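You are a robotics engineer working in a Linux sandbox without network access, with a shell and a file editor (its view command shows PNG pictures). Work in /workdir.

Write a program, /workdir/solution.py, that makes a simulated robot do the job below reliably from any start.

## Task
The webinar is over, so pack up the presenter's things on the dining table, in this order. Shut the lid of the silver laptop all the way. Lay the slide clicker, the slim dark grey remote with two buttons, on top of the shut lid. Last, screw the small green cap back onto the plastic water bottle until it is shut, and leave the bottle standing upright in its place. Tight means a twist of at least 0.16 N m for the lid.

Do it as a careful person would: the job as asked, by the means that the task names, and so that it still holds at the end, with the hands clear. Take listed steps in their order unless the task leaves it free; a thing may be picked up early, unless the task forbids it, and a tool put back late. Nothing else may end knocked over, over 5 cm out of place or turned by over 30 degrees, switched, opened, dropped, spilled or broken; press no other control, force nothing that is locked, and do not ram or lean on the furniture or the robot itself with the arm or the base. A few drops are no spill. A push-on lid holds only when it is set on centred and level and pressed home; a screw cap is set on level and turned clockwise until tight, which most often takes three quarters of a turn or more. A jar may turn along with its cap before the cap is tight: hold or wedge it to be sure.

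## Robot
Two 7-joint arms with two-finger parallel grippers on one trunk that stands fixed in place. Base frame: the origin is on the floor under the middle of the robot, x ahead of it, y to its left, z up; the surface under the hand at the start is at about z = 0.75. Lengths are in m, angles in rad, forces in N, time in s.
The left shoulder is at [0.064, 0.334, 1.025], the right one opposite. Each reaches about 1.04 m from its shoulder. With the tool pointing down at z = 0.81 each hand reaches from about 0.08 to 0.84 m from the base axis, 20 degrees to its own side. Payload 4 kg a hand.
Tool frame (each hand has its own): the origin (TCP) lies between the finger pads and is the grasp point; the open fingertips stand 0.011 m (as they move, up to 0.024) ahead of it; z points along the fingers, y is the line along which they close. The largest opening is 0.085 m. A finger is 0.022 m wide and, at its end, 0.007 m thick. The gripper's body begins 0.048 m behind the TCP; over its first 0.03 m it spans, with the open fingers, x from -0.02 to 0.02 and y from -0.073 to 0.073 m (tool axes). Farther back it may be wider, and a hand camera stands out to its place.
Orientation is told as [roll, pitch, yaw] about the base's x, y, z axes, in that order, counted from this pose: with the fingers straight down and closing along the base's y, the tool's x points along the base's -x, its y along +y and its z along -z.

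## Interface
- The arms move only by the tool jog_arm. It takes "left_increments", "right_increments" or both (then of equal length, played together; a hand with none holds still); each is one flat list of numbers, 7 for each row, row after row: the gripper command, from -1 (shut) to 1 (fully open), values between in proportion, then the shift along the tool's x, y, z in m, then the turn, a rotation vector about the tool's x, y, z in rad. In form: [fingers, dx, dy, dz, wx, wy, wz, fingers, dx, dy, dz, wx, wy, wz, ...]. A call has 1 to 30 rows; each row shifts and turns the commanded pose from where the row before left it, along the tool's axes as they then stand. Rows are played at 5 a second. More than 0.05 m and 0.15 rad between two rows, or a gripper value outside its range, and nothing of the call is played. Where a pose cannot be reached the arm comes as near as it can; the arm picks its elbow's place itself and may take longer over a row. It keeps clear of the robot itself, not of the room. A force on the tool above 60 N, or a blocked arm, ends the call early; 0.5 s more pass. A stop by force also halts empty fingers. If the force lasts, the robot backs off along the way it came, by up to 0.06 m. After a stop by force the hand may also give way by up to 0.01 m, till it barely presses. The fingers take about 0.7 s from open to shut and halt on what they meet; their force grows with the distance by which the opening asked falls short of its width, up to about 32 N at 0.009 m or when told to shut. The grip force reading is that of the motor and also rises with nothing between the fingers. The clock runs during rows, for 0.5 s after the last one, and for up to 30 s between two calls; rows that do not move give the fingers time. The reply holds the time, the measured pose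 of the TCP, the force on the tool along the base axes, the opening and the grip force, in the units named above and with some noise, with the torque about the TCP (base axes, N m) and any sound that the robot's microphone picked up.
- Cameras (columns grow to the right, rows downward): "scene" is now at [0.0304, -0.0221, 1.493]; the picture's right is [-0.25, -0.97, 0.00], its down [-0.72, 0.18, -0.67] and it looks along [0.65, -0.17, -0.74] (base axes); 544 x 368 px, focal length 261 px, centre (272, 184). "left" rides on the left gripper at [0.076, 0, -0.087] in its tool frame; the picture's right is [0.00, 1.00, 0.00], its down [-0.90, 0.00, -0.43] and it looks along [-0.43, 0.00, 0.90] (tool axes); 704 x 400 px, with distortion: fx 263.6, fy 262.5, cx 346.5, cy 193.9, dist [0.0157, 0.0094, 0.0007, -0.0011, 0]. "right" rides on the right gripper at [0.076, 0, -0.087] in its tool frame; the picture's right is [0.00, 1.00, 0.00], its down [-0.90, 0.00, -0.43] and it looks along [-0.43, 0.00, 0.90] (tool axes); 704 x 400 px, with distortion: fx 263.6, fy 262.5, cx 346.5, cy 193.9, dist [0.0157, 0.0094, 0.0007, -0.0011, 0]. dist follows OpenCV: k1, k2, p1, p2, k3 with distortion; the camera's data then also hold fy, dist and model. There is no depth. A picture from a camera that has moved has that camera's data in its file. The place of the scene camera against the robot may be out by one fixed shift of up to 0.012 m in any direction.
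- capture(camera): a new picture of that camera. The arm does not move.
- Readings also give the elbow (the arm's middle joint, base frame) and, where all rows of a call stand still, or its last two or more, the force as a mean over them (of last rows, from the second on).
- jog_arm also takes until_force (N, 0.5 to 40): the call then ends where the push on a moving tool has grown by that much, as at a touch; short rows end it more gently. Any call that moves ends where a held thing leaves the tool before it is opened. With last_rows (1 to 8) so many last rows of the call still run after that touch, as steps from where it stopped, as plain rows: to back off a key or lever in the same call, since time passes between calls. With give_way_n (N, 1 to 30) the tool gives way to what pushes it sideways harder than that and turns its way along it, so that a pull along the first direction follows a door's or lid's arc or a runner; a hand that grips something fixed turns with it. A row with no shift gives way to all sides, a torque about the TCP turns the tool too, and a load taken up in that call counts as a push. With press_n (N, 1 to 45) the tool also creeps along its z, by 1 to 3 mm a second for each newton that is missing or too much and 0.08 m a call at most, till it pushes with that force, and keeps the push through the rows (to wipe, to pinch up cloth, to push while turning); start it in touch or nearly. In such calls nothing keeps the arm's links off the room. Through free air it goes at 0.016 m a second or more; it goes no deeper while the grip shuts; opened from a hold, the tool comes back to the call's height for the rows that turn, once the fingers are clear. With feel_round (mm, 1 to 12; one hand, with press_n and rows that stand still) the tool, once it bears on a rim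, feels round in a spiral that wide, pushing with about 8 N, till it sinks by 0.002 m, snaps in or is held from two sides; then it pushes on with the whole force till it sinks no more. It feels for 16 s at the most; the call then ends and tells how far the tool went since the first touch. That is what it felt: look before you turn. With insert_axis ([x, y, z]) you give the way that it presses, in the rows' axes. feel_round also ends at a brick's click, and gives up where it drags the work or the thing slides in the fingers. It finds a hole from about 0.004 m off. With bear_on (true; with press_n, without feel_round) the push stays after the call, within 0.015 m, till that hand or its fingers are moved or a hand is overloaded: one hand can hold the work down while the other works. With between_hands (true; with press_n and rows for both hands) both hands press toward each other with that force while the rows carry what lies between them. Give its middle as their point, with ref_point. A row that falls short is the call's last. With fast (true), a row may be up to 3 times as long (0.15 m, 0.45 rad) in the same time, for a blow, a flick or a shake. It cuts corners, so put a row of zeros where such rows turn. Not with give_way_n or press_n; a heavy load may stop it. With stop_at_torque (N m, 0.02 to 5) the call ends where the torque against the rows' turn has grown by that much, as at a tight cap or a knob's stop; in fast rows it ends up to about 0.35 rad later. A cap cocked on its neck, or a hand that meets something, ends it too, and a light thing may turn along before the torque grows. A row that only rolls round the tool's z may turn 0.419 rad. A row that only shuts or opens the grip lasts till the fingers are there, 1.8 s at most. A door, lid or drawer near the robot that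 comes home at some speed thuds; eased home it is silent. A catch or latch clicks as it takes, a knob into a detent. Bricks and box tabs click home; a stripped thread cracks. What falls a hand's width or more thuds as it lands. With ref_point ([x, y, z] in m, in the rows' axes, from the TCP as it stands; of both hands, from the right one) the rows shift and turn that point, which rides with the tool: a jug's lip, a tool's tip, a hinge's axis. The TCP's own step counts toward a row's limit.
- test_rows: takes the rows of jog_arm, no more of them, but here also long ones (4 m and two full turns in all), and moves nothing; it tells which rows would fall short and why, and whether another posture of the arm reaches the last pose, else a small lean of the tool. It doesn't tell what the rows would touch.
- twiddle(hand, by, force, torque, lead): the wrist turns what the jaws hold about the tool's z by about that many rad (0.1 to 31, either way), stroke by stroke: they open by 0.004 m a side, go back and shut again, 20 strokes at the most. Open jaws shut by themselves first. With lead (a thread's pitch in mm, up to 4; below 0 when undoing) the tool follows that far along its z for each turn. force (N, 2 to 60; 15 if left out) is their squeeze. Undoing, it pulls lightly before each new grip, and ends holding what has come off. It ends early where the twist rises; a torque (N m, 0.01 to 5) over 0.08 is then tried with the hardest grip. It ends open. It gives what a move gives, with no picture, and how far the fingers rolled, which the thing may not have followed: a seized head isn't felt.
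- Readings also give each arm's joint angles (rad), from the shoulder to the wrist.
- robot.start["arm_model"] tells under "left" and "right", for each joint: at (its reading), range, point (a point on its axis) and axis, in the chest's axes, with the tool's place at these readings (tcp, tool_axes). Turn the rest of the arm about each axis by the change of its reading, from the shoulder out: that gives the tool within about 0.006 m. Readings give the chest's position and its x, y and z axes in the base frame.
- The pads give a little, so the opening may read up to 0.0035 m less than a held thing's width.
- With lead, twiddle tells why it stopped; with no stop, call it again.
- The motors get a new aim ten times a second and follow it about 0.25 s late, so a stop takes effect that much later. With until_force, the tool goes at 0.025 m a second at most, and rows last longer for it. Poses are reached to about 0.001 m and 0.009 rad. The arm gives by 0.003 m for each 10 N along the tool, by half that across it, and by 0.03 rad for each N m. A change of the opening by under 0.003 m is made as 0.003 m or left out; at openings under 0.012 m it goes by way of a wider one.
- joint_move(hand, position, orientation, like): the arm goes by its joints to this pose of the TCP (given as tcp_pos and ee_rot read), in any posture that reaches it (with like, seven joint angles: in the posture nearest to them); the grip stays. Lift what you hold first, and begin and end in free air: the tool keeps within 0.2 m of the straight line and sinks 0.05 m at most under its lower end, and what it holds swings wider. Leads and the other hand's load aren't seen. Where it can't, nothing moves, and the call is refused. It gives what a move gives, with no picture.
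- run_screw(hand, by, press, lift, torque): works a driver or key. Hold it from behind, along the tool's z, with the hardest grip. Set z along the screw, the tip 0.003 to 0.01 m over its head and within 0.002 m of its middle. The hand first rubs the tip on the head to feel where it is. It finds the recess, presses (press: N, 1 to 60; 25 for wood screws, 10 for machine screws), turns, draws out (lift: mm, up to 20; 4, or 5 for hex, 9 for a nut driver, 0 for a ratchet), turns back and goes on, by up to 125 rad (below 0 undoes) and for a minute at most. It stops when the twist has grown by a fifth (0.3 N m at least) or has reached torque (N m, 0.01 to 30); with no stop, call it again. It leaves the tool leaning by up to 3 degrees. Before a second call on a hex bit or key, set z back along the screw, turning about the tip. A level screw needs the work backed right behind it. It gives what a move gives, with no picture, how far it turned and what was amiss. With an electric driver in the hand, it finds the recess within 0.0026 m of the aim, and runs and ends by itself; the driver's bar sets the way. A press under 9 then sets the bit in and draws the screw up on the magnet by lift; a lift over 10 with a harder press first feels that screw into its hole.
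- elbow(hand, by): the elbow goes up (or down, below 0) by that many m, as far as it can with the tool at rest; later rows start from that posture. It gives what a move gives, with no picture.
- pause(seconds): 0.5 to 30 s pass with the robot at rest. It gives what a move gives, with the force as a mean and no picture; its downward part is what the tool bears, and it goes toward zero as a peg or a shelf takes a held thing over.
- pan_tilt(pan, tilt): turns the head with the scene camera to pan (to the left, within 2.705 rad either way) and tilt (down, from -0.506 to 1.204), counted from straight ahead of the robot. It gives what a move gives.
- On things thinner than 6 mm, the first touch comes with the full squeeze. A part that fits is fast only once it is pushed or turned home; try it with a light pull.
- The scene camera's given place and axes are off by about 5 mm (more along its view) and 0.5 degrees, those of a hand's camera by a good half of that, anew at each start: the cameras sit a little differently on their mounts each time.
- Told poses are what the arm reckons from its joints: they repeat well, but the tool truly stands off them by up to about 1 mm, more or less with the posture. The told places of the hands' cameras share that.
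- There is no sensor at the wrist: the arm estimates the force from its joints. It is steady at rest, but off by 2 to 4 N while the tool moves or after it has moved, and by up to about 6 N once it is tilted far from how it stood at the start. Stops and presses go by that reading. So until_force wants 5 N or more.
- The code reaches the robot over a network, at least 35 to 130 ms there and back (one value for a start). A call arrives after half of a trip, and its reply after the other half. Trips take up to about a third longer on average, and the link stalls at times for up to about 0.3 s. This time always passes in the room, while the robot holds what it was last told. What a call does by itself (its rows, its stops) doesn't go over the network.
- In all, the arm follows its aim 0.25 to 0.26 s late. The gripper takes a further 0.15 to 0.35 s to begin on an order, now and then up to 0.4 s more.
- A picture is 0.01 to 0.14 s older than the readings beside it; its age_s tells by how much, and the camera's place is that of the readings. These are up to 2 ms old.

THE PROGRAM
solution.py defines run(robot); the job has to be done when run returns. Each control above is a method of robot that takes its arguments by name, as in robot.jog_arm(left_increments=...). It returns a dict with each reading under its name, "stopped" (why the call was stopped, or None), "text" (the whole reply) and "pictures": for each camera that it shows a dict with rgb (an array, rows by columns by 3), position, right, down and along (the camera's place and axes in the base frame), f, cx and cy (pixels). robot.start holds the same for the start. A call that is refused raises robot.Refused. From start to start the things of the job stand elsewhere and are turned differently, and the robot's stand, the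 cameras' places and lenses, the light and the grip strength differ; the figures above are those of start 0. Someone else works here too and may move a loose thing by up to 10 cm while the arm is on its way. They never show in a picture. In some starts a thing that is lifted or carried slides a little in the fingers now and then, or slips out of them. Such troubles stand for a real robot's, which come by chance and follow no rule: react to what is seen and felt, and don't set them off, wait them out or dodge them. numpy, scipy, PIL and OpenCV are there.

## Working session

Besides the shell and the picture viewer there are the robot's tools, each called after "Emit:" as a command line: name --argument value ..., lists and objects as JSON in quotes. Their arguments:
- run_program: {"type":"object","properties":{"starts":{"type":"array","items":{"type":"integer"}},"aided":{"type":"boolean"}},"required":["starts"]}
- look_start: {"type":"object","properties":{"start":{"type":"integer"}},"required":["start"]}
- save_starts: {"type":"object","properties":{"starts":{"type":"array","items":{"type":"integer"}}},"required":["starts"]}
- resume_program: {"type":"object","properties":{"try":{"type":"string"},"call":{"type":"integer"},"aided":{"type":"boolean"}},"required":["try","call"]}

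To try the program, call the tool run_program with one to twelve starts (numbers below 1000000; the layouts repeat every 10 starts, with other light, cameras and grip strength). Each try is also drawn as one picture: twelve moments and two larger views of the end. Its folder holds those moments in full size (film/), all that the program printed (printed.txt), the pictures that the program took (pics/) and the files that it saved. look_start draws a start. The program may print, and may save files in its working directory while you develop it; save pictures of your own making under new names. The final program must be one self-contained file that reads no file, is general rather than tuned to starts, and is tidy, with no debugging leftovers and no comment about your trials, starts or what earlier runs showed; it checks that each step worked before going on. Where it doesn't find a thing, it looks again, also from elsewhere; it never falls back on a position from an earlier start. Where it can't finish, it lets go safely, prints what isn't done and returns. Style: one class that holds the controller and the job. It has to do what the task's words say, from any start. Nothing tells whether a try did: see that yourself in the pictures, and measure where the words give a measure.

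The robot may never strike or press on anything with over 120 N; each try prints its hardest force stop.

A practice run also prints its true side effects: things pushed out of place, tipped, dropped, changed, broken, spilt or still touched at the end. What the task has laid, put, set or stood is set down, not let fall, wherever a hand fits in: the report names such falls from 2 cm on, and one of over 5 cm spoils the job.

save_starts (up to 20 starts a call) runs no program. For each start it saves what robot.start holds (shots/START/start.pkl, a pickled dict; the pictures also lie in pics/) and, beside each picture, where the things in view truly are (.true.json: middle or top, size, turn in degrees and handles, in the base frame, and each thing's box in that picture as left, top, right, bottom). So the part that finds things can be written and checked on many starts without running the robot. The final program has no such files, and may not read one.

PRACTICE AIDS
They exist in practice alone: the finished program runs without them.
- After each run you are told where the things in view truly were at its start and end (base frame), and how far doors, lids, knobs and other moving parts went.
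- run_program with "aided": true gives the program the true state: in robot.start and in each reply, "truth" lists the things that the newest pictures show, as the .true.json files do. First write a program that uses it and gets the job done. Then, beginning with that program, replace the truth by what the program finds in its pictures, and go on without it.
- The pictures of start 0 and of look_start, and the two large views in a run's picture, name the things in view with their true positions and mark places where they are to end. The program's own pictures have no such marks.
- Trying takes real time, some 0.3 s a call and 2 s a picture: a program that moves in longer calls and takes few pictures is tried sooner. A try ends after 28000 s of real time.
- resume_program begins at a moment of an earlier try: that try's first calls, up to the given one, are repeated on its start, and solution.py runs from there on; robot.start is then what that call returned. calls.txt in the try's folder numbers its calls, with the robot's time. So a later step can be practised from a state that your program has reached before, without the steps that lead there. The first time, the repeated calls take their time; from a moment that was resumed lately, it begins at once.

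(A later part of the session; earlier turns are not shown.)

```bash
cd /workdir && sed -n 421,900p src/c_job.py; cat dev/build.sh; cat dev/wrap.py; cat dev/x_flip.py; cat dev/log.sh
```

```text
    # ------------------------------------------------------------ the clicker

    def lay_clicker(self):
        self.fetch("left", "clicker")
        laptop = self.where["laptop"]
        place = at_height(laptop, self.table + 0.17)
        while not in_reach("left", make_pose(place, 0)) and self.over_laptop(place, 0.06):
            place -= 0.005 * flat(heading("left", laptop))
        swivel = np.clip(self.pose("left")[3] - heading("left", self.pose("left")), 1.4, 4.9)
        yaw = heading("left", place) + swivel
        self.set_down("left", place, yaw + wrap(laptop[2] - yaw, np.pi / 2))
        self.rise("left")
        if self.look_again("left", "clicker") is None or not self.over_laptop(self.where["clicker"], 0.04):
            raise RuntimeError("the clicker does not lie on the lid")

    # ------------------------------------------------------------ the bottle

    def cap_centre(self):
        return self.tool("right")[0] - (self.grip_height - CAP_HEIGHT / 2) * UP

    def turn_cap(self):
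        """Take the held cap to a free place and roll it on by quarter turns, setting it down after each, till it lies flat."""
        self.set_down("right", *self.free_place("right", QUARTER_TURN, (1.6, 2.0, 2.4, 3.9, 4.3, 4.7)))
        yaw = self.pose("right")[3]
        for _ in range(2):
            spot = at_height(self.where["cap"], self.table)
            before, after = (grip_pose(spot, yaw, tilt, WIDTH["cap"]) for tilt in QUARTER_TURN)
            self.follow("right", [raised(self.pose("right"), 0.008), raised(before, 0.01)])
            if not self.take("right", "cap"):
                raise RuntimeError("the fingers did not get round the cap")
            self.follow("right", [raised(before, 0.018), raised(after, 0.018)])
            self.grip_height = after[2] - self.table + 0.003
            self.put("right", spot)
            if self.look_again("right", "cap") is None or len(self.where["cap"]) == 2:
                break
        self.rise("right")

    def take_cap(self):
        """Pick the cap up, open side down and centred on the wrist's axis by gripping it from two sides in turn."""
        for _ in range(4):
            self.fetch("right", "cap")
            if len(self.where["cap"]) == 3:
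                self.turn_cap()
                continue
            self.release("right", "cap")
            self.follow("right", [self.pose("right") - make_pose((0, 0, 0), np.pi / 2)], turn=0.14)
            self.grasp("right", "cap")
            self.load[0, :2] = 0.0
            view, centre = self.look("right"), self.cap_centre()
            place, score = match_cap(view, centre[2] - CAP_HEIGHT / 2, around(centre, 0.012))
            if score < 0.5 or len(place) == 3:
                raise RuntimeError("the cap is not to be seen level in the fingers")
            if not cap_is_hollow(view, at_height(place, centre[2] + CAP_HEIGHT / 2)):
                self.cap_in_grip = cap_edges(view, centre)
                self.to_height("right", self.tool("right")[0][2] + 0.04, step=0.012)
                return
            self.turn_cap()
        raise RuntimeError("the cap will not lie with its open side down")

    def see_neck(self, reach):
        """The neck's place as the right camera sees it from over the bottle, or None."""
        view = self.look("right")
        if abs(cap_edges(view, self.cap_centre()) - self.cap_in_grip).min() > 2:
            raise RuntimeError("the cap has slid in the fingers")
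        return self.spot("neck", [view], around(self.where["bottle"], reach))

    def hover_pose(self, swivel):
        """Over the neck, but a little back, so that the cap does not hide it from the camera."""
        z = self.table + BOTTLE_HEIGHT + self.grip_height + 0.028
        pose = swivelled("right", at_height(self.where["bottle"], z), swivel)
        return pose + make_pose(0.01 * flat(pose[3]), 0)

    def hover_over_neck(self):
        """Bring the cap over the neck and give the camera's error there, from two opposite views."""
        for _ in range(3):
            necks = []
            for swivel in (5.7 - np.pi, 5.7):
                hover = self.hover_pose(swivel)
                if not in_reach("right", hover):
                    raise RuntimeError("the bottle's neck is out of reach")
                self.travel("right", hover)
                neck = self.see_neck(0.025)
                if neck is None:
                    break
                necks.append(neck)
            if len(necks) == 2 and apart(*necks) < 0.016:
                self.where["bottle"] = (necks[0] + necks[1]) / 2
                return (necks[1] - necks[0]) / 2
            self.where["bottle"] = self.search("bottle", ("right", "left"))
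        raise RuntimeError("the bottle's neck is not to be seen")

    def hold_bottle(self, camera_error):
        """Take the bottle from the side with the left hand while the right camera keeps an eye on it."""
        bottle = at_height(self.where["bottle"], self.table + 0.09)
        for turn in (0.0, -0.3, 0.3, -0.6, 0.6):
            way = heading("left", bottle) + turn
            grip = make_pose(bottle, way + np.pi, flat(way)[:2] * (np.pi / 2 - 0.2))
            back = make_pose(-tool_axes(grip[3], grip[4:])[:, 2], 0)
            if in_reach("left", grip) and in_reach("left", grip + 0.15 * back):
                break
        else:
            return
        self.asked_gap["left"] = MAX_GAP
        self.follow("left", [raised(grip + 0.15 * back, 0.07), grip + 0.15 * back])
        for distance in (0.065, 0.0):
            self.follow("left", [grip + distance * back], step=0.015)
            neck = self.see_neck(0.012)
            if neck is None or apart(neck - camera_error, bottle) > 0.004:
                raise RuntimeError("the bottle has moved")
        self.grasp("left", "bottle", WIDTH["bottle"] - 0.005)

    def seat_cap(self, camera_error):
        """Set the cap level over the neck, down to where the thread begins."""
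        on_rim = self.table + BOTTLE_HEIGHT + self.grip_height
        neck = self.see_neck(0.012)
        if neck is None:
            raise RuntimeError("the bottle's neck is not to be seen")
        self.where["bottle"] = neck - camera_error
        ready = make_pose(at_height(self.where["bottle"], on_rim + 0.005), self.pose("right")[3])
        for _ in range(3):
            self.follow("right", [ready], step=0.01)
            if apart(self.pose("right"), ready) < 0.0005:
                break
        touched = self.touch_down("right", on_rim - 0.014, step=0.0015)
        if touched is not None and touched > on_rim - 0.004:
            self.play("right", [np.zeros(6)] * 3, press_n=8.0, feel_round=5.0)
        if touched is None or self.tool("right")[0][2] > on_rim - 0.004:
            raise RuntimeError("the cap did not go over the neck")

    def twist(self):
        return self.now["right_wrist_torque"][2]

    def screw_cap(self):
        """Turn the cap clockwise, gripping anew where the wrist runs out, till it has run down and is tight."""
        seated = self.tool("right")[0][2]
        free_running = []
        turned = 0.0
        while turned < 16:
            before = self.pose("right")
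            left = before[3] - heading("right", before) - 0.45
            if left < 0.15:
                self.release("right", "cap")
                self.follow("right", [before + make_pose((0, 0, 0), 3.0)], turn=0.14)
                self.grasp("right", "cap")
                continue
            step, count = (0.15, 8) if turned < 3.3 else (0.06, 12)
            stopped = self.play("right", [(0, 0, 0, 0, 0, step)] * min(count, int(left / step)), press_n=6.0, stop_at_torque=0.3)
            turned += max(before[3] - self.pose("right")[3], 0.05)
            if not stopped and turned < 4:
                free_running.append(self.twist())
                continue
            zero = np.median(free_running) if free_running else 0.0
            for _ in range(6 if stopped else 0):
                self.play("right", [(0, 0, 0, 0, 0, 0.05)])
                turned += 0.05
                if self.twist() - zero > TIGHT_TWIST:
                    break
            if self.twist() - zero > TIGHT_TWIST:
                if seated - self.tool("right")[0][2] > 0.0015 and turned > 2.5:
                    print(f"The cap is tight after {turned / (2 * np.pi):.2f} turns, at {self.twist() - zero:.2f} N m.")
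                    self.cap_tight = True
                    return
                self.play("right", [(0, 0, 0, 0, 0, -0.1)] * int(turned / 0.1), press_n=3.0)
                raise RuntimeError("the cap jammed before it had run down")
        raise RuntimeError("the cap does not get tight")

    def leave_bottle(self):
        """Open the left hand, draw it straight back if it is by the bottle, and take it away."""
        pose = self.pose("left")
        if tilt_of(pose) < -1.0:
            self.release("left", "bottle")
            distance = max(0.15 - apart(pose, self.where["bottle"]), 0.0)
            pose = pose - make_pose(distance * self.tool("left")[1][:, 2], 0)
            self.follow("left", [pose], step=0.015)
            self.follow("left", [raised(pose, 0.07), swivelled("left", ASIDE["left"][:3], np.pi)])
        self.stand_aside("left")

    def close_bottle(self):
        if not self.cap_tight:
            self.take_cap()
            camera_error = self.hover_over_neck()
            self.hold_bottle(camera_error)
            self.seat_cap(camera_error)
            self.screw_cap()
        self.release("right", "cap")
        self.to_height("right", self.table + BOTTLE_HEIGHT + 0.08)
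        self.leave_bottle()
        bottle = self.where["bottle"]
        cap, score = match_cap(self.look("right"), self.table + BOTTLE_HEIGHT - 0.0095, around(bottle, 0.05))
        if score < 0.6 or apart(cap, bottle) > 0.02:
            raise RuntimeError("the capped bottle is not to be seen standing in its place")

    # ------------------------------------------------------------ the whole job

    def let_go(self):
        """Lift the hands off the bottle, and set down on the bare table what they hold."""
        pose = self.pose("right")
        if "bottle" in self.where and apart(pose, self.where["bottle"]) < 0.03:
            if self.cap_tight:
                self.release("right", "cap")
            self.to_height("right", self.table + BOTTLE_HEIGHT + 0.06, step=0.008)
        if tilt_of(self.pose("left")) < -1.0:
            self.leave_bottle()
        for hand, name in self.held.items():
            if name:
                self.set_down(hand, *self.free_place(hand))
            if self.tool(hand)[0][2] < self.table + 0.12:
                self.rise(hand)

    def attempt(self, step, tries):
        for _ in range(tries):
            try:
                step()
                return True
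            except (RuntimeError, self.robot.Refused) as trouble:
                print(f"Trouble: {trouble}.")
            for _ in range(2):
                try:
                    self.let_go()
                    break
                except (RuntimeError, self.robot.Refused) as trouble:
                    print(f"Trouble in letting go: {trouble}.")
        return False

    def run(self):
        steps = [("finding the things", self.survey, 2),
                 ("shutting the laptop", self.shut_laptop, 3),
                 ("laying the clicker on the lid", self.lay_clicker, 5),
                 ("screwing the cap onto the bottle", self.close_bottle, 6)]
        for index, (_, step, tries) in enumerate(steps):
            if not self.attempt(step, tries):
                print("Not done: " + "; ".join(what for what, _, _ in steps[index:]) + ".")
                break
        else:
            print("The laptop is shut, the clicker lies on it and the bottle is closed.")
        for hand in SHOULDER:
            self.attempt(lambda: self.stand_aside(hand), 2)


def run(robot):
    Packer(robot).run()
#!/bin/bash
cd /workdir
cat src/a_head.py src/b_see.py src/c_job.py > solution.py
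if [ "$1" = dev ]; then cat dev/wrap.py $2 >> solution.py; fi
python3 -m py_compile solution.py && rm -rf __pycache__; date


import pickle as _pk, time as _tm, sys as _sys
np.set_printoptions(precision=4, suppress=True, linewidth=200)
class _Log:
    def __init__(s, robot):
        s.r=robot; s.Refused=robot.Refused; s.shots=[]; s.n=0; s.truth={}
        s.start=robot.start if 'left_tcp_pos' in robot.start else robot.pause(seconds=0.5)
        s.last=s.start; s.note(robot.start)
        for cam,c in robot.start.get('pictures',{}).items(): s.keep(cam,c,'start')
    def note(s,r):
        if 'left_tcp_pos' in r: s.last=r
        for x in r.get('truth') or []:
            if 'key' in x['name']: continue
            old=s.truth.get(x['name']); s.truth[x['name']]=x
    def keep(s,cam,c,tag):
        c=dict(c); c.update(tag=tag,cam=cam,truth=dict(s.truth),call=s.n,read={k:v for k,v in s.last.items() if k.startswith(('left_','right_','time'))})
        s.shots.append(c)
    def __getattr__(s,name):
        def f(**kw):
            who=[];fr=_sys._getframe(1)
            while fr and len(who)<6:
                if fr.f_code.co_name not in ('play','follow','attempt','run','look','<lambda>','<module>','_run_code','_run_module_code','run_path','_run_module_as_main'): who.append(fr.f_code.co_name)
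                fr=fr.f_back
            r=getattr(s.r,name)(**kw); s.n+=1; s.note(r)
            if name=='capture':
                s.keep(kw['camera'],r['pictures'][kw['camera']],who[0]); print(f"#{s.n} pic{len(s.shots)-1} {kw['camera']} {'<'.join(who[:2])}",*[f"{k[:1]}={v['centre']},{v.get('yaw')},{v.get('tilt')}" for k,v in s.truth.items() if k in('lid','slide clicker','water bottle')], s.last.get(kw['camera']+'_tcp_pos'))
            elif 'left_tcp_pos' in r and name!='pause':
                h='right' if 'right_increments' in kw else 'left'
                ex=[l[:150].replace('the force on the tool changed by as much as was asked','FORCE').split('; the commanded pose')[0] for l in r['text'].split('\n') if not l.startswith(('left_','right_','chest','head','time_s','truth')) and 'joints allow' not in l]
                print(f"#{s.n} t={r['time_s']:.1f} {h[0]} {'<'.join(who[:2])}",r[h+'_tcp_pos'],r[h+'_ee_rot'],'F',r[h+'_contact_force'],'Tz',r[h+'_wrist_torque'][2],'g',r[h+'_finger_gap'],r[h+'_gripper_force'],*ex)
            return r
        return f
def _logged(fn):
    def g(*a,**k):
        t=_tm.process_time(); out=fn(*a,**k); print('     ',fn.__name__,out[0],round(out[1],3),f'{_tm.process_time()-t:.1f}s'); return out
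    return g
match_laptop,match_clicker,match_cap,match_bottle,match_ring=map(_logged,(match_laptop,match_clicker,match_cap,match_bottle,match_ring))
_hollow=cap_is_hollow
def cap_is_hollow(*a):
    r=_hollow(*a); print('      hollow',r); return r
def _main(log): Packer(log).run()
def run(robot):
    log=_Log(robot)
    try: _main(log)
    finally: _pk.dump(log.shots,open('shots.pkl','wb'))
def _main(log):
    P=Packer(log)
    P.where={'laptop':np.array([0.717,0.149,2.635]),'bottle':np.array([0.504,-0.447]),'clicker':np.array([0.373,0.01,-0.84]),'cap':np.array([0.4606,-0.16])}
    P.lid_shut=True; P.near_side=0.393
    P.asked_gap['right']=0.052
    P.rise('right')
    for k in range(2):
        print("=== take"); P.attempt(P.take_cap,2)
        print("=== spoil"); P.attempt(P.turn_cap,1)
    print("=== take"); P.attempt(P.take_cap,2)
    P.let_go()
#!/bin/bash
# usage: log.sh run from to
sed -n "${2:-1},${3:-400}p" /workdir/runs/$1/printed.txt | cut -c1-${4:-190}
```

```bash
cd /workdir && grep -nE '===|Trouble|hollow|pic|match_cap' runs/016_start12/printed.txt | cut -c1-200; tail -3 runs/016_start12/printed.txt | cut -c1-200
```

```text
2:=== take
3:#2 t=67.4 r travel<pick [0.4608, -0.1604, 0.873] [-0.002, -0.007, -1.927] F [-0.6, 0.0, 0.2] Tz 0.14 g 0.0525 0.0
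4:#4 pic0 right look_again<pick s=[0.373, 0.01, 0.759],-48.0,0 w=[0.504, -0.447, 0.856],-140.0,0 l=[0.462, -0.157, 0.756],-90.0,0 [0.4609, -0.1602, 0.8733]
5:      match_cap [ 0.4621 -0.159 ] 0.945 0.6s
6:      match_cap [ 0.4651 -0.1532] 0.536 0.7s
7:#5 t=71.0 r travel<pick [0.4619, -0.1585, 0.7981] [0.004, 0.0, -1.936] F [-1.0, -0.2, -0.4] Tz 0.03 g 0.0525 0.0
8:#7 pic1 right look_again<pick s=[0.373, 0.01, 0.759],-48.0,0 w=[0.504, -0.447, 0.856],-140.0,0 l=[0.462, -0.157, 0.756],-90.0,0 [0.462, -0.1585, 0.7982]
9:      match_cap [ 0.4624 -0.159 ] 0.914 0.6s
10:      match_cap [ 0.4684 -0.1352  0.4425] 0.426 0.8s
11:#8 t=74.4 r travel<pick [0.4625, -0.1593, 0.7975] [-0.005, 0.0, -1.927] F [-2.1, 0.4, -0.6] Tz -0.03 g 0.0525 0.1
18:#16 pic2 right take_cap<_main s=[0.373, 0.01, 0.759],-48.0,0 w=[0.504, -0.447, 0.856],-140.0,0 l=[0.463, -0.158, 0.757],-90.0,0 [0.4622, -0.1593, 0.7763]
19:      match_cap [ 0.4622 -0.1603] 0.859 0.7s
20:      hollow False
22:=== spoil
34:#30 pic3 right look_again<turn_cap s=[0.373, 0.01, 0.759],-48.0,0 w=[0.504, -0.447, 0.856],-140.0,0 l=[0.463, -0.156, 0.766],-109.0,90 [0.4397, -0.1568, 0.7759]
35:      match_cap [ 0.4639 -0.1581  2.8248] 0.787 0.8s
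36:      match_cap [ 0.4661 -0.159 ] 0.366 0.8s
38:=== take
39:#32 t=118.5 r travel<pick [0.4605, -0.1642, 0.873] [0.002, 0.006, 2.838] F [-0.8, -0.4, -0.1] Tz -0.03 g 0.0525 0.1
40:#34 pic4 right look_again<pick s=[0.373, 0.01, 0.759],-48.0,0 w=[0.504, -0.447, 0.856],-140.0,0 l=[0.463, -0.156, 0.766],-109.0,90 [0.4604, -0.1643, 0.8725]
41:      match_cap [ 0.4621 -0.1582  2.7943] 0.914 0.6s
42:      match_cap [ 0.4705 -0.1614  2.787 ] 0.755 0.6s
43:#35 t=122.0 r travel<pick [0.4613, -0.1576, 0.8165] [0.004, -0.004, 2.796] F [-0.4, 0.2, -0.1] Tz 0.09 g 0.0525 0.1
44:#37 pic5 right look_again<pick s=[0.373, 0.01, 0.759],-48.0,0 w=[0.504, -0.447, 0.856],-140.0,0 l=[0.463, -0.156, 0.766],-109.0,90 [0.4617, -0.1575, 0.8173]
45:      match_cap [ 0.4626 -0.1578  2.8145] 0.93 0.7s
46:      match_cap [ 0.473  -0.1622] 0.461 0.7s
47:#38 t=125.3 r travel<pick [0.4627, -0.1576, 0.8173] [0.002, -0.002, 2.814] F [-0.5, 0.1, 0.4] Tz 0.13 g 0.0525 0.0
62:#54 pic6 right look_again<turn_cap s=[0.373, 0.01, 0.759],-48.0,0 w=[0.504, -0.447, 0.856],-140.0,0 l=[0.45, -0.158, 0.756],-150.0,180 [0.4398, -0.1546, 0.7736]
63:      match_cap [ 0.4506 -0.1581] 0.783 0.8s
64:      match_cap [ 0.4455 -0.1524] 0.314 0.7s
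66:#56 t=161.7 r travel<pick [0.4511, -0.158, 0.8741] [0.0, 0.004, 2.808] F [-1.3, 1.1, -0.4] Tz -0.01 g 0.0525 0.1
67:#58 pic7 right look_again<pick s=[0.373, 0.01, 0.759],-48.0,0 w=[0.504, -0.447, 0.856],-140.0,0 l=[0.45, -0.158, 0.756],-150.0,180 [0.4512, -0.1585, 0.8736]
68:      match_cap [ 0.4483 -0.1591] 0.978 0.8s
69:      match_cap [ 0.4566 -0.162 ] 0.835 0.7s
70:#59 t=165.5 r travel<pick [0.4488, -0.1598, 0.7985] [0.005, -0.001, 2.861] F [-0.1, -0.3, 0.5] Tz -0.04 g 0.0525 0.0
71:#61 pic8 right look_again<pick s=[0.373, 0.01, 0.759],-48.0,0 w=[0.504, -0.447, 0.856],-140.0,0 l=[0.45, -0.158, 0.756],-150.0,180 [0.4484, -0.1598, 0.7987]
72:      match_cap [ 0.4483 -0.1591] 0.983 0.5s
73:      match_cap [ 0.4718 -0.1636  2.136 ] 0.44 0.7s
74:#62 t=168.7 r travel<pick [0.4485, -0.1588, 0.7973] [-0.003, -0.002, 2.869] F [-1.4, -0.3, 0.5] Tz 0.01 g 0.0525 0.1
81:#70 pic9 right take_cap<_main s=[0.373, 0.01, 0.759],-48.0,0 w=[0.504, -0.447, 0.856],-140.0,0 l=[0.449, -0.158, 0.757],-150.0,180 [0.4484, -0.1587, 0.7756]
82:      match_cap [ 0.4491 -0.1571] 0.916 0.7s
83:      hollow True
95:#83 pic10 right look_again<turn_cap s=[0.373, 0.01, 0.759],-48.0,0 w=[0.504, -0.447, 0.856],-140.0,0 l=[0.458, -0.165, 0.766],-132.0,90 [0.4425, -0.1507, 0.7767]
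96:      match_cap [ 0.4584 -0.1651  2.401 ] 0.844 0.7s
97:      match_cap [ 0.453  -0.1638  2.4776] 0.346 0.8s
105:#92 pic11 right look_again<turn_cap s=[0.373, 0.01, 0.759],-48.0,0 w=[0.504, -0.447, 0.856],-140.0,0 l=[0.455, -0.164, 0.756],-174.0,0 [0.4488, -0.1556, 0.7736]
106:      match_cap [ 0.4555 -0.1647] 0.845 0.7s
107:      match_cap [ 0.4541 -0.1562  2.0082] 0.303 0.8s
109:#94 t=231.8 r travel<pick [0.4555, -0.1642, 0.8736] [0.002, 0.003, 2.597] F [-0.8, 0.7, 0.9] Tz -0.05 g 0.0525 0.0
110:#96 pic12 right look_again<pick s=[0.373, 0.01, 0.759],-48.0,0 w=[0.504, -0.447, 0.856],-140.0,0 l=[0.455, -0.164, 0.756],-174.0,0 [0.4553, -0.1647, 0.8731]
111:      match_cap [ 0.4547 -0.1655] 0.98 0.8s
112:      match_cap [ 0.4619 -0.1696] 0.689 0.7s
113:#97 t=235.6 r travel<pick [0.4547, -0.1645, 0.7977] [-0.002, -0.004, 2.595] F [-0.8, 1.4, 0.5] Tz 0.08 g 0.0525 0.0
114:#99 pic13 right look_again<pick s=[0.373, 0.01, 0.759],-48.0,0 w=[0.504, -0.447, 0.856],-140.0,0 l=[0.455, -0.164, 0.756],-174.0,0 [0.4547, -0.1647, 0.7982]
115:      match_cap [ 0.455  -0.1653] 0.985 0.6s
116:      match_cap [ 0.4698 -0.171   0.324 ] 0.377 0.8s
117:#100 t=239.1 r travel<pick [0.4554, -0.1659, 0.7982] [-0.003, -0.002, 2.595] F [-0.5, 1.2, -0.2] Tz 0.03 g 0.0525 0.0
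124:#108 pic14 right take_cap<_main s=[0.373, 0.01, 0.759],-48.0,0 w=[0.504, -0.447, 0.856],-140.0,0 l=[0.455, -0.165, 0.757],-174.0,0 [0.4549, -0.1656, 0.7755]
125:      match_cap [ 0.4555 -0.1655] 0.899 0.7s
126:      hollow False
128:=== spoil
140:#122 pic15 right look_again<turn_cap s=[0.373, 0.01, 0.759],-48.0,0 w=[0.504, -0.447, 0.856],-140.0,0 l=[0.457, -0.167, 0.766],-132.0,90 [0.4438, -0.1512, 0.777]
141:      match_cap [ 0.4585 -0.1685  2.413 ] 0.831 0.7s
142:      match_cap [ 0.4573 -0.1621  2.32  ] 0.342 0.7s
150:#131 pic16 right look_again<turn_cap s=[0.373, 0.01, 0.759],-48.0,0 w=[0.504, -0.447, 0.856],-140.0,0 l=[0.456, -0.167, 0.756],-147.0,180 [0.4483, -0.1597, 0.7737]
151:      match_cap [ 0.4559 -0.167 ] 0.784 0.7s
152:      match_cap [ 0.4551 -0.1665] 0.342 0.7s
154:=== take
155:#133 t=302.4 r travel<pick [0.4568, -0.1675, 0.8732] [0.004, 0.002, 2.407] F [-2.0, 0.4, 0.9] Tz 0.01 g 0.0525 0.0
156:#135 pic17 right look_again<pick s=[0.373, 0.01, 0.759],-48.0,0 w=[0.504, -0.447, 0.856],-140.0,0 l=[0.456, -0.167, 0.756],-147.0,180 [0.4569, -0.1675, 0.873]
157:      match_cap [ 0.4543 -0.1665] 0.977 0.6s
158:      match_cap [ 0.4609 -0.1723] 0.889 0.7s
159:#136 t=306.0 r travel<pick [0.4543, -0.1663, 0.7981] [-0.003, -0.003, 2.593] F [-0.7, -0.9, 0.2] Tz -0.01 g 0.0525 0.0
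160:#138 pic18 right look_again<pick s=[0.373, 0.01, 0.759],-48.0,0 w=[0.504, -0.447, 0.856],-140.0,0 l=[0.456, -0.167, 0.756],-147.0,180 [0.4542, -0.1663, 0.7981]
161:      match_cap [ 0.4544 -0.1669] 0.982 0.6s
162:      match_cap [ 0.4708 -0.1726  0.0379] 0.434 0.8s
163:#139 t=309.4 r travel<pick [0.4549, -0.1672, 0.7983] [0.004, 0.0, 2.593] F [-0.4, -1.5, -0.5] Tz 0.07 g 0.0525 0.1
170:#147 pic19 right take_cap<_main s=[0.373, 0.01, 0.759],-48.0,0 w=[0.504, -0.447, 0.856],-140.0,0 l=[0.455, -0.167, 0.757],-147.0,180 [0.4548, -0.1671, 0.776]
171:      match_cap [ 0.4556 -0.1656] 0.929 0.9s
172:      hollow True
184:#160 pic20 right look_again<turn_cap s=[0.373, 0.01, 0.759],-48.0,0 w=[0.504, -0.447, 0.856],-140.0,0 l=[0.457, -0.167, 0.766],-132.0,90 [0.4437, -0.1515, 0.777]
185:      match_cap [ 0.4574 -0.1676  2.4076] 0.85 0.9s
186:      match_cap [ 0.4559 -0.1619  2.3399] 0.34 0.7s
194:#169 pic21 right look_again<turn_cap s=[0.373, 0.01, 0.759],-48.0,0 w=[0.504, -0.447, 0.856],-140.0,0 l=[0.456, -0.167, 0.756],178.0,0 [0.4474, -0.1582, 0.7737]
195:      match_cap [ 0.4561 -0.168 ] 0.862 0.9s
196:      match_cap [ 0.4554 -0.1669] 0.302 0.9s
198:#171 t=371.7 r travel<pick [0.4561, -0.1676, 0.8731] [0.0, 0.0, 2.588] F [-0.9, 0.1, -0.7] Tz 0.02 g 0.0525 0.1
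199:#173 pic22 right look_again<pick s=[0.373, 0.01, 0.759],-48.0,0 w=[0.504, -0.447, 0.856],-140.0,0 l=[0.456, -0.167, 0.756],178.0,0 [0.4564, -0.1678, 0.8723]
200:      match_cap [ 0.4551 -0.1686] 0.98 0.8s
201:      match_cap [ 0.4626 -0.1728] 0.708 0.7s
202:#174 t=375.4 r travel<pick [0.455, -0.1685, 0.7984] [0.002, -0.004, 2.586] F [-1.0, -0.2, 0.7] Tz 0.11 g 0.0525 0.1
203:#176 pic23 right look_again<pick s=[0.373, 0.01, 0.759],-48.0,0 w=[0.504, -0.447, 0.856],-140.0,0 l=[0.456, -0.167, 0.756],178.0,0 [0.4552, -0.1686, 0.7983]
204:      match_cap [ 0.4552 -0.1688] 0.984 0.6s
205:      match_cap [ 0.4717 -0.1744  0.0819] 0.422 0.8s
206:#177 t=378.8 r travel<pick [0.4551, -0.1686, 0.7983] [0.0, -0.002, 2.588] F [-1.0, -0.7, 0.9] Tz 0.16 g 0.0525 0.0
213:#185 pic24 right take_cap<_main s=[0.373, 0.01, 0.759],-48.0,0 w=[0.504, -0.447, 0.856],-140.0,0 l=[0.456, -0.169, 0.757],177.0,0 [0.456, -0.169, 0.7759]
214:      match_cap [ 0.456 -0.169] 0.887 0.8s
215:      hollow False
#189 t=401.4 r touch_down<put [0.4526, -0.1597, 0.776] [0.0, 0.0, 2.007] F [-0.1, -0.1, 1.3] Tz -0.03 g 0.0314 23.8 stopped in row 21 (right hand): FORCE
#190 t=402.5 r fingers<release [0.4527, -0.1597, 0.776] [0.0, 0.0, 2.007] F [0.0, 0.1, 0.5] Tz -0.03 g 0.0529 0.2
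#191 t=404.1 r to_height<rise [0.452, -0.1603, 0.8759] [0.0, 0.0, 2.007] F [-1.7, -0.2, -1.5] Tz 0.0 g 0.0529 0.1
```

```bash
cd /workdir; ls runs; cat dev/sh2.py
```

```text
002_start0
003_start0
004_start0
005_start0
006_start0
007_start0
008_start0
009_start0
009_start3
010_start0
010_start1
010_start2
010_start3
011_start1
011_start2
011_start4
012_start2
012_start3
012_start5
012_start6
012_start7
012_start8
012_start9
013_start4
014_start12
015_start12
016_start12
import sys; sys.path.insert(0,'/workdir/dev')
from vis import *
# usage: sh2.py cols [crop=x0,y0,x1,y1,zoom] run:i,j ...
ims=[];lab=[];crop=None
for a in sys.argv[2:]:
    if a.startswith('crop='): crop=list(map(float,a[5:].split(','))); continue
    run,ids=a.split(':'); S=pickle.load(open(f'/workdir/runs/{run}/shots.pkl','rb'))
    for i in ids.split(','):
        c=S[int(i)]; im=c['rgb'].copy()
        if crop: im=cv2.resize(im[int(crop[1]):int(crop[3]),int(crop[0]):int(crop[2])],None,fx=crop[4],fy=crop[4],interpolation=cv2.INTER_CUBIC)
        ims.append(im); lab.append(f"{run} {i} {c['cam']} {c['tag']}")
sheet(ims,int(sys.argv[1]),'/workdir/v/a.png',lab)
```

```bash
cd /workdir && dev/build.sh dev
```

```text
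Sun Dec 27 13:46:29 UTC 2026
```

Emit:
run_program --starts '[3,5,9]' --aided true

```text
start 3: the program ran to its end; ended at 173 s after 86 calls; force stops 0; side effects: none; picture: runs/017_start3/film.png
truly, at the start (base frame, m): laptop lid middle [0.645, 0.021, 0.872], turned to 101.5 degrees (shut 0.0, open 105.0); slide clicker middle [0.545, -0.113, 0.759], turned -72.0 degrees; laptop middle [0.717, 0.149, 0.759], turned 151.0 degrees; water bottle middle [0.658, -0.116, 0.856], turned 135.0 degrees; lid middle [0.45, -0.15, 0.756], turned 0.0 degrees; clicker next button middle [0.554, -0.141, 0.768], slid to -0.0 (shut 0.0, open 0.002); clicker back button middle [0.547, -0.119, 0.768], slid to -0.0 (shut 0.0, open 0.002); mouse wheel middle [0.382, 0.168, 0.772], turned to 0.0 degrees (shut 0.0, open 360.0); right mouse button middle [0.369, 0.176, 0.771], slid to -0.0 (shut 0.0, open 0.001); left mouse button middle [0.395, 0.159, 0.771], slid to -0.0 (shut 0.0, open 0.001); computer mouse middle [0.396, 0.189, 0.768], turned 146.0 degrees; mouse pad middle [0.424, 0.202, 0.762], turned 0.0 degrees
truly, at the end (base frame, m): laptop lid middle [0.715, 0.143, 0.77], turned to -0.0 degrees (shut 0.0, open 105.0); slide clicker middle [0.727, 0.138, 0.782], turned -29.0 degrees; laptop middle [0.718, 0.149, 0.758], turned 151.0 degrees; water bottle middle [0.657, -0.116, 0.856], turned 127.0 degrees; mouse pad middle [0.424, 0.202, 0.762], turned 0.0 degrees; computer mouse middle [0.396, 0.189, 0.768], turned 146.0 degrees; right mouse button middle [0.369, 0.176, 0.771], slid to -0.0 (shut 0.0, open 0.001); left mouse button middle [0.395, 0.159, 0.771], slid to -0.0 (shut 0.0, open 0.001)
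truly, parts that move: laptop lid turns from 0 (shut) to 105 (open) degrees: 101.5 at the start, -0 to 101.5 on the way, -0 at the end; clicker next button slides from 0 (shut) to 2 (open) mm: -0 at the start, -0 to -0 on the way, -0 at the end; clicker back button slides from 0 (shut) to 2 (open) mm: -0 at the start, -0 to -0 on the way, -0 at the end; mouse wheel turns from 0 (shut) to 360 (open) degrees: 0 at the start, 0 to 0 on the way, 0 at the end; right mouse button slides from 0 (shut) to 1 (open) mm: -0 at the start, -0 to -0 on the way, -0 at the end; left mouse button slides from 0 (shut) to 1 (open) mm: -0 at the start, -0 to -0 on the way, -0 at the end; f10 key slides from 0 (shut) to 2 (open) mm: -0 at the start, -0 to -0 on the way, -0 at the end; quieter key slides from 0 (shut) to 2 (open) mm: -0 at the start, -0 to -0 on the way, -0 at the end
84, -0.116, 0.9945] [-0.004, 0.004, -0.246] F [-2.2, -1.5, -2.1] Tz -0.03 g 0.0316 40.8
#69 t=136.0 r touch_down<seat_cap [0.6583, -0.1164, 0.9829] [-0.005, 0.002, -0.246] F [-2.1, -0.9, 0.0] Tz 0.02 g 0.0316 41.3 stopped in row 11 (right hand): FORCE
#70 t=138.3 r screw_cap<close_bottle [0.6583, -0.1166, 0.9822] [-0.003, 0.002, -1.44] F [-0.1, -2.2, 6.5] Tz 0.08 g 0.0316 41.6
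#71 t=140.7 r screw_cap<close_bottle [0.6581, -0.116, 0.9814] [-0.002, 0.002, -2.643] F [0.7, 0.8, 5.9] Tz -0.02 g 0.0316 41.0
#72 t=143.1 r screw_cap<close_bottle [0.6585, -0.1164, 0.9807] [-0.009, 0.002, 2.438] F [0.0, 0.2, 4.2] Tz 0.09 g 0.0316 41.6
#73 t=146.1 r screw_cap<close_bottle [0.6593, -0.1161, 0.9805] [-0.012, 0.002, 1.722] F [-1.6, -1.6, 7.4] Tz -0.01 g 0.0316 41.5
#74 t=148.4 r screw_cap<close_bottle [0.6588, -0.1164, 0.9801] [-0.018, 0.0, 1.3] F [0.7, 0.5, -3.2] Tz 0.01 g 0.0316 41.3 stopped in row 8 (right hand): the torque grew by the amount asked
#75 t=149.1 r screw_cap<close_bottle [0.6583, -0.1155, 0.9802] [-0.017, 0.0, 1.263] F [-1.5, 1.0, -0.5] Tz 0.4 g 0.0316 41.6
#76 t=150.7 r screw_cap<close_bottle [0.6589, -0.1161, 0.9802] [-0.016, 0.003, 1.204] F [-0.4, 0.6, -3.5] Tz 0.23 g 0.0316 41.4
#77 t=151.4 r screw_cap<close_bottle [0.6589, -0.116, 0.9803] [-0.016, 0.002, 1.163] F [-0.2, -0.2, -3.0] Tz 0.7 g 0.0316 41.2
The cap is tight after 0.78 turns, at 0.62 N m.
#78 t=152.6 r fingers<release [0.6589, -0.116, 0.9802] [-0.016, 0.002, 1.154] F [-0.2, -0.2, -2.2] Tz 0.05 g 0.0524 0.1
#79 t=154.0 r to_height<close_bottle [0.6591, -0.1162, 1.0427] [-0.016, 0.002, 1.154] F [-0.3, -0.2, -1.7] Tz 0.06 g 0.0524 0.1
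#80 t=155.2 l fingers<release [0.6591, -0.1156, 0.8404] [0.021, 1.374, 2.512] F [0.6, 0.2, -0.9] Tz -0.1 g 0.084 0.1
#81 t=157.7 l leave_bottle<close_bottle [0.5434, -0.0266, 0.87] [0.02, 1.368, 2.508] F [2.0, -0.5, -1.6] Tz -0.18 g 0.084 0.0
#82 t=163.0 l leave_bottle<close_bottle [0.4187, 0.3586, 1.1492] [0.0, 0.002, -3.056] F [-0.1, -1.9, 2.7] Tz -0.05 g 0.084 0.1
#84 pic17 right close_bottle<_main s=[0.727, 0.138, 0.782],-29.0,0 w=[0.657, -0.116, 0.856],127.0,0 l=[0.657, -0.116, 0.96],-121.0,0 [0.6588, -0.1167, 1.0425]
      match_cap [ 0.6554 -0.1188] 0.985 0.6s
The laptop is shut, the clicker lies on it and the bottle is closed.
#85 t=171.7 r travel<go_to [0.31, -0.5447, 1.1753] [0.0, 0.005, -1.571] F [-1.1, 0.2, -1.5] Tz -0.03 g 0.0851 0.0
#86 t=172.5 r travel<go_to [0.2981, -0.5586, 1.1787] [0.0, 0.005, -1.452] F [0.7, 1.9, -1.2] Tz -0.07 g 0.0851 0.1

start 5: the program ran to its end; ended at 224 s after 114 calls; force stops 0; side effects: none; picture: runs/017_start5/film.png
truly, at the start (base frame, m): laptop lid middle [0.645, 0.071, 0.872], turned to 101.5 degrees (shut 0.0, open 105.0); slide clicker middle [0.464, -0.229, 0.759], turned -19.0 degrees; laptop middle [0.717, 0.199, 0.759], turned 151.0 degrees; water bottle middle [0.665, -0.183, 0.856], turned 46.0 degrees; clicker back button middle [0.47, -0.231, 0.768], slid to -0.0 (shut 0.0, open 0.002); clicker next button middle [0.492, -0.239, 0.768], slid to -0.0 (shut 0.0, open 0.002); lid middle [0.45, -0.1, 0.756], turned 0.0 degrees
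truly, at the end (base frame, m): laptop lid middle [0.715, 0.193, 0.77], turned to -0.0 degrees (shut 0.0, open 105.0); slide clicker middle [0.714, 0.195, 0.782], turned 61.0 degrees; laptop middle [0.718, 0.199, 0.758], turned 151.0 degrees; water bottle middle [0.665, -0.183, 0.856], turned 45.0 degrees; computer mouse middle [0.396, 0.239, 0.768], turned 146.0 degrees; mouse pad middle [0.424, 0.252, 0.762], turned 0.0 degrees; right mouse button middle [0.369, 0.226, 0.771], slid to -0.0 (shut 0.0, open 0.001); left mouse button middle [0.395, 0.209, 0.771], slid to -0.0 (shut 0.0, open 0.001)
truly, parts that move: laptop lid turns from 0 (shut) to 105 (open) degrees: 101.5 at the start, -0 to 101.5 on the way, -0 at the end; clicker back button slides from 0 (shut) to 2 (open) mm: -0 at the start, -0 to -0 on the way, -0 at the end; clicker next button slides from 0 (shut) to 2 (open) mm: -0 at the start, -0 to -0 on the way, -0 at the end; mouse wheel turns from 0 (shut) to 360 (open) degrees: 0 at the start, 0 to 0 on the way, 0 at the end; left mouse button slides from 0 (shut) to 1 (open) mm: -0 at the start, -0 to -0 on the way, -0 at the end; right mouse button slides from 0 (shut) to 1 (open) mm: -0 at the start, -0 to -0 on the way, -0 at the end; power key slides from 0 (shut) to 2 (open) mm: -0 at the start, -0 to -0 on the way, -0 at the end; backslash key slides from 0 (shut) to 2 (open) mm: -0 at the start, -0 to -0 on the way, -0 at the end
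5, 1.0185]
      match_ring [ 0.6656 -0.1816] 0.307 0.1s
#97 t=184.4 r seat_cap<close_bottle [0.6657, -0.1825, 0.9946] [0.0, -0.002, -0.341] F [-1.2, 1.4, -2.0] Tz 0.05 g 0.0311 29.2
#98 t=185.1 r seat_cap<close_bottle [0.6654, -0.1832, 0.9927] [0.0, 0.0, -0.341] F [-1.4, 1.2, -1.5] Tz 0.05 g 0.0311 29.1
#99 t=187.9 r touch_down<seat_cap [0.6654, -0.1828, 0.9827] [0.0, 0.0, -0.341] F [-1.8, 0.5, -0.9] Tz 0.13 g 0.0311 28.9 stopped in row 11 (right hand): FORCE
#100 t=190.2 r screw_cap<close_bottle [0.6647, -0.183, 0.9819] [0.005, 0.0, -1.536] F [-2.2, -0.1, 4.6] Tz -0.03 g 0.0311 28.9
#101 t=192.9 r screw_cap<close_bottle [0.6649, -0.1827, 0.9812] [-0.005, 0.002, -2.735] F [-1.4, -1.5, 5.6] Tz 0.0 g 0.0311 29.1
#102 t=195.2 r screw_cap<close_bottle [0.665, -0.1828, 0.9802] [-0.009, 0.002, 2.346] F [-1.0, -1.7, 7.9] Tz 0.01 g 0.0311 28.9
#103 t=198.6 r screw_cap<close_bottle [0.6653, -0.1828, 0.9797] [-0.002, -0.002, 1.627] F [-2.2, -0.1, 4.1] Tz 0.09 g 0.0311 29.1
#104 t=202.1 r screw_cap<close_bottle [0.6649, -0.1829, 0.9793] [-0.001, -0.005, 1.183] F [-3.8, -0.1, -1.4] Tz -0.07 g 0.0311 28.7 stopped in row 9 (right hand): the torque grew by the amount asked
#105 t=202.8 r screw_cap<close_bottle [0.6648, -0.1828, 0.9793] [-0.004, -0.005, 1.149] F [-3.3, -1.0, -1.0] Tz 0.44 g 0.0311 28.8
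The cap is tight after 0.77 turns, at 0.44 N m.
#106 t=204.2 r fingers<release [0.6648, -0.1828, 0.9793] [-0.004, -0.005, 1.138] F [-3.1, -0.9, -0.7] Tz -0.03 g 0.0525 0.0
#107 t=205.5 r to_height<close_bottle [0.6649, -0.1832, 1.0422] [-0.004, -0.005, 1.138] F [0.5, -0.2, -2.0] Tz -0.01 g 0.0525 0.0
#108 t=206.8 l fingers<release [0.6651, -0.1833, 0.8393] [0.003, 1.365, 2.429] F [-1.9, -0.1, 0.1] Tz -0.14 g 0.084 0.1
#109 t=210.1 l leave_bottle<close_bottle [0.554, -0.0872, 0.8695] [0.003, 1.365, 2.429] F [-1.9, -0.6, -1.8] Tz 0.03 g 0.084 0.0
#110 t=214.5 l leave_bottle<close_bottle [0.4192, 0.3602, 1.1508] [0.002, -0.002, -3.061] F [-0.6, -1.3, -0.8] Tz 0.11 g 0.084 0.0
#112 pic23 right close_bottle<_main s=[0.714, 0.195, 0.782],61.0,0 w=[0.665, -0.183, 0.856],45.0,0 l=[0.665, -0.183, 0.96],-112.0,0 [0.6651, -0.1826, 1.0426]
      match_cap [ 0.6631 -0.1843] 0.981 0.6s
The laptop is shut, the clicker lies on it and the bottle is closed.
#113 t=223.0 r travel<go_to [0.3103, -0.547, 1.1768] [-0.003, 0.005, -1.571] F [-0.6, 0.9, -0.6] Tz -0.06 g 0.0851 0.1
#114 t=223.8 r travel<go_to [0.2986, -0.5591, 1.181] [-0.004, 0.003, -1.45] F [-1.1, 0.6, -1.6] Tz -0.01 g 0.0851 0.1

start 9: the program ran to its end; ended at 281 s after 137 calls; force stops 0; side effects: none; picture: runs/017_start9/film.png
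truly, at the start (base frame, m): laptop lid middle [0.695, 0.021, 0.872], turned to 101.5 degrees (shut 0.0, open 105.0); slide clicker middle [0.464, -0.257, 0.759], turned -60.0 degrees; laptop middle [0.767, 0.149, 0.759], turned 151.0 degrees; water bottle middle [0.468, -0.389, 0.856], turned 163.0 degrees; right mouse button middle [0.419, 0.176, 0.771], slid to -0.0 (shut 0.0, open 0.001); left mouse button middle [0.445, 0.159, 0.771], slid to -0.0 (shut 0.0, open 0.001); computer mouse middle [0.446, 0.189, 0.768], turned 146.0 degrees; mouse pad middle [0.474, 0.202, 0.762], turned 0.0 degrees; clicker back button middle [0.467, -0.262, 0.768], slid to -0.0 (shut 0.0, open 0.002); clicker next button middle [0.479, -0.283, 0.768], slid to -0.0 (shut 0.0, open 0.002)
truly, at the end (base frame, m): laptop lid middle [0.765, 0.143, 0.77], turned to -0.0 degrees (shut 0.0, open 105.0); slide clicker middle [0.733, 0.152, 0.782], turned -29.0 degrees; laptop middle [0.768, 0.149, 0.758], turned 151.0 degrees; water bottle middle [0.469, -0.389, 0.856], turned 164.0 degrees; lid middle [0.469, -0.389, 0.96], turned -137.0 degrees; right mouse button middle [0.419, 0.176, 0.771], slid to -0.0 (shut 0.0, open 0.001); computer mouse middle [0.446, 0.189, 0.768], turned 146.0 degrees; mouse pad middle [0.474, 0.202, 0.762], turned 0.0 degrees; left mouse button middle [0.445, 0.159, 0.771], slid to -0.0 (shut 0.0, open 0.001)
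truly, parts that move: laptop lid turns from 0 (shut) to 105 (open) degrees: 101.5 at the start, -0 to 101.5 on the way, -0 at the end; right mouse button slides from 0 (shut) to 1 (open) mm: -0 at the start, -0 to -0 on the way, -0 at the end; left mouse button slides from 0 (shut) to 1 (open) mm: -0 at the start, -0 to -0 on the way, -0 at the end; clicker back button slides from 0 (shut) to 2 (open) mm: -0 at the start, -0 to -0 on the way, -0 at the end; clicker next button slides from 0 (shut) to 2 (open) mm: -0 at the start, -0 to -0 on the way, -0 at the end; f10 key slides from 0 (shut) to 2 (open) mm: -0 at the start, -0 to -0 on the way, -0 at the end; quieter key slides from 0 (shut) to 2 (open) mm: -0 at the start, -0 to -0 on the way, -0 at the end; f9 key slides from 0 (shut) to 2 (open) mm: -0 at the start, -0 to -0 on the way, -0 at the end
r seat_cap<close_bottle [0.4678, -0.3883, 0.9937] [0.0, -0.002, -0.726] F [0.3, -0.8, -0.3] Tz -0.06 g 0.0313 30.2
#121 t=227.7 r touch_down<seat_cap [0.4678, -0.3881, 0.9882] [-0.002, -0.004, -0.726] F [1.2, -0.8, -0.5] Tz -0.13 g 0.0313 29.4 stopped in row 7 (right hand): FORCE
#122 t=245.1 r seat_cap<close_bottle [0.4731, -0.3892, 0.9826] [-0.012, 0.002, -0.724] F [-5.4, 0.3, 6.5] Tz -0.09 g 0.0313 29.7 the right tool went since the first touch: [0.0049, -0.0007, 0.0003]
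#123 t=247.5 r screw_cap<close_bottle [0.473, -0.3895, 0.9816] [-0.017, -0.012, -1.92] F [-6.5, -1.6, 7.3] Tz -0.09 g 0.0313 29.9
#124 t=249.8 r screw_cap<close_bottle [0.4736, -0.3893, 0.981] [-0.002, -0.01, -3.122] F [-3.7, -0.7, 2.7] Tz -0.09 g 0.0313 29.9
#125 t=252.2 r screw_cap<close_bottle [0.4733, -0.39, 0.9804] [0.012, 0.001, 1.964] F [-2.9, 0.9, 4.9] Tz -0.13 g 0.0313 30.0
#126 t=255.2 r screw_cap<close_bottle [0.4724, -0.3896, 0.9796] [0.014, 0.012, 1.241] F [-4.5, -1.3, 5.9] Tz 0.05 g 0.0313 29.9
#127 t=257.7 r screw_cap<close_bottle [0.4725, -0.3888, 0.9792] [0.007, 0.009, 0.838] F [-1.0, -1.0, -0.9] Tz -0.18 g 0.0313 29.8 stopped in row 8 (right hand): the torque grew by the amount asked
#128 t=258.6 r screw_cap<close_bottle [0.4725, -0.3886, 0.9792] [0.007, 0.009, 0.796] F [-0.6, -1.3, -0.2] Tz 0.43 g 0.0313 29.5
The cap is tight after 0.76 turns, at 0.52 N m.
#129 t=259.8 r fingers<release [0.4731, -0.3889, 0.9794] [0.007, 0.008, 0.785] F [0.1, -1.6, -0.1] Tz -0.14 g 0.0524 0.0
#130 t=261.2 r to_height<close_bottle [0.4728, -0.3886, 1.0428] [0.007, 0.008, 0.785] F [0.3, -0.5, -0.7] Tz -0.13 g 0.0524 0.2
#131 t=262.6 l fingers<release [0.4704, -0.3881, 0.8403] [0.049, 1.37, 2.126] F [3.0, 2.3, -1.3] Tz -0.59 g 0.0839 0.0
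#132 t=265.2 l leave_bottle<close_bottle [0.4001, -0.2611, 0.869] [0.049, 1.368, 2.126] F [2.8, 2.9, -1.1] Tz -0.51 g 0.0839 0.1
#133 t=270.7 l leave_bottle<close_bottle [0.4189, 0.3606, 1.1493] [0.0, 0.002, -3.056] F [0.7, -0.6, -0.7] Tz -0.1 g 0.0839 0.1
#135 pic27 right close_bottle<_main s=[0.733, 0.152, 0.782],-29.0,0 w=[0.469, -0.389, 0.856],164.0,0 l=[0.469, -0.389, 0.96],-137.0,0 [0.4729, -0.3885, 1.0424]
      match_cap [ 0.4705 -0.3873] 0.971 0.7s
The laptop is shut, the clicker lies on it and the bottle is closed.
#136 t=279.5 r travel<go_to [0.3215, -0.5405, 1.1648] [0.004, -0.003, -1.922] F [0.1, -0.3, -1.3] Tz -0.2 g 0.0851 0.0
#137 t=280.8 r travel<go_to [0.3007, -0.5607, 1.1806] [0.0, 0.0, -1.438] F [0.4, -1.0, -0.7] Tz -0.01 g 0.0851 0.0
```

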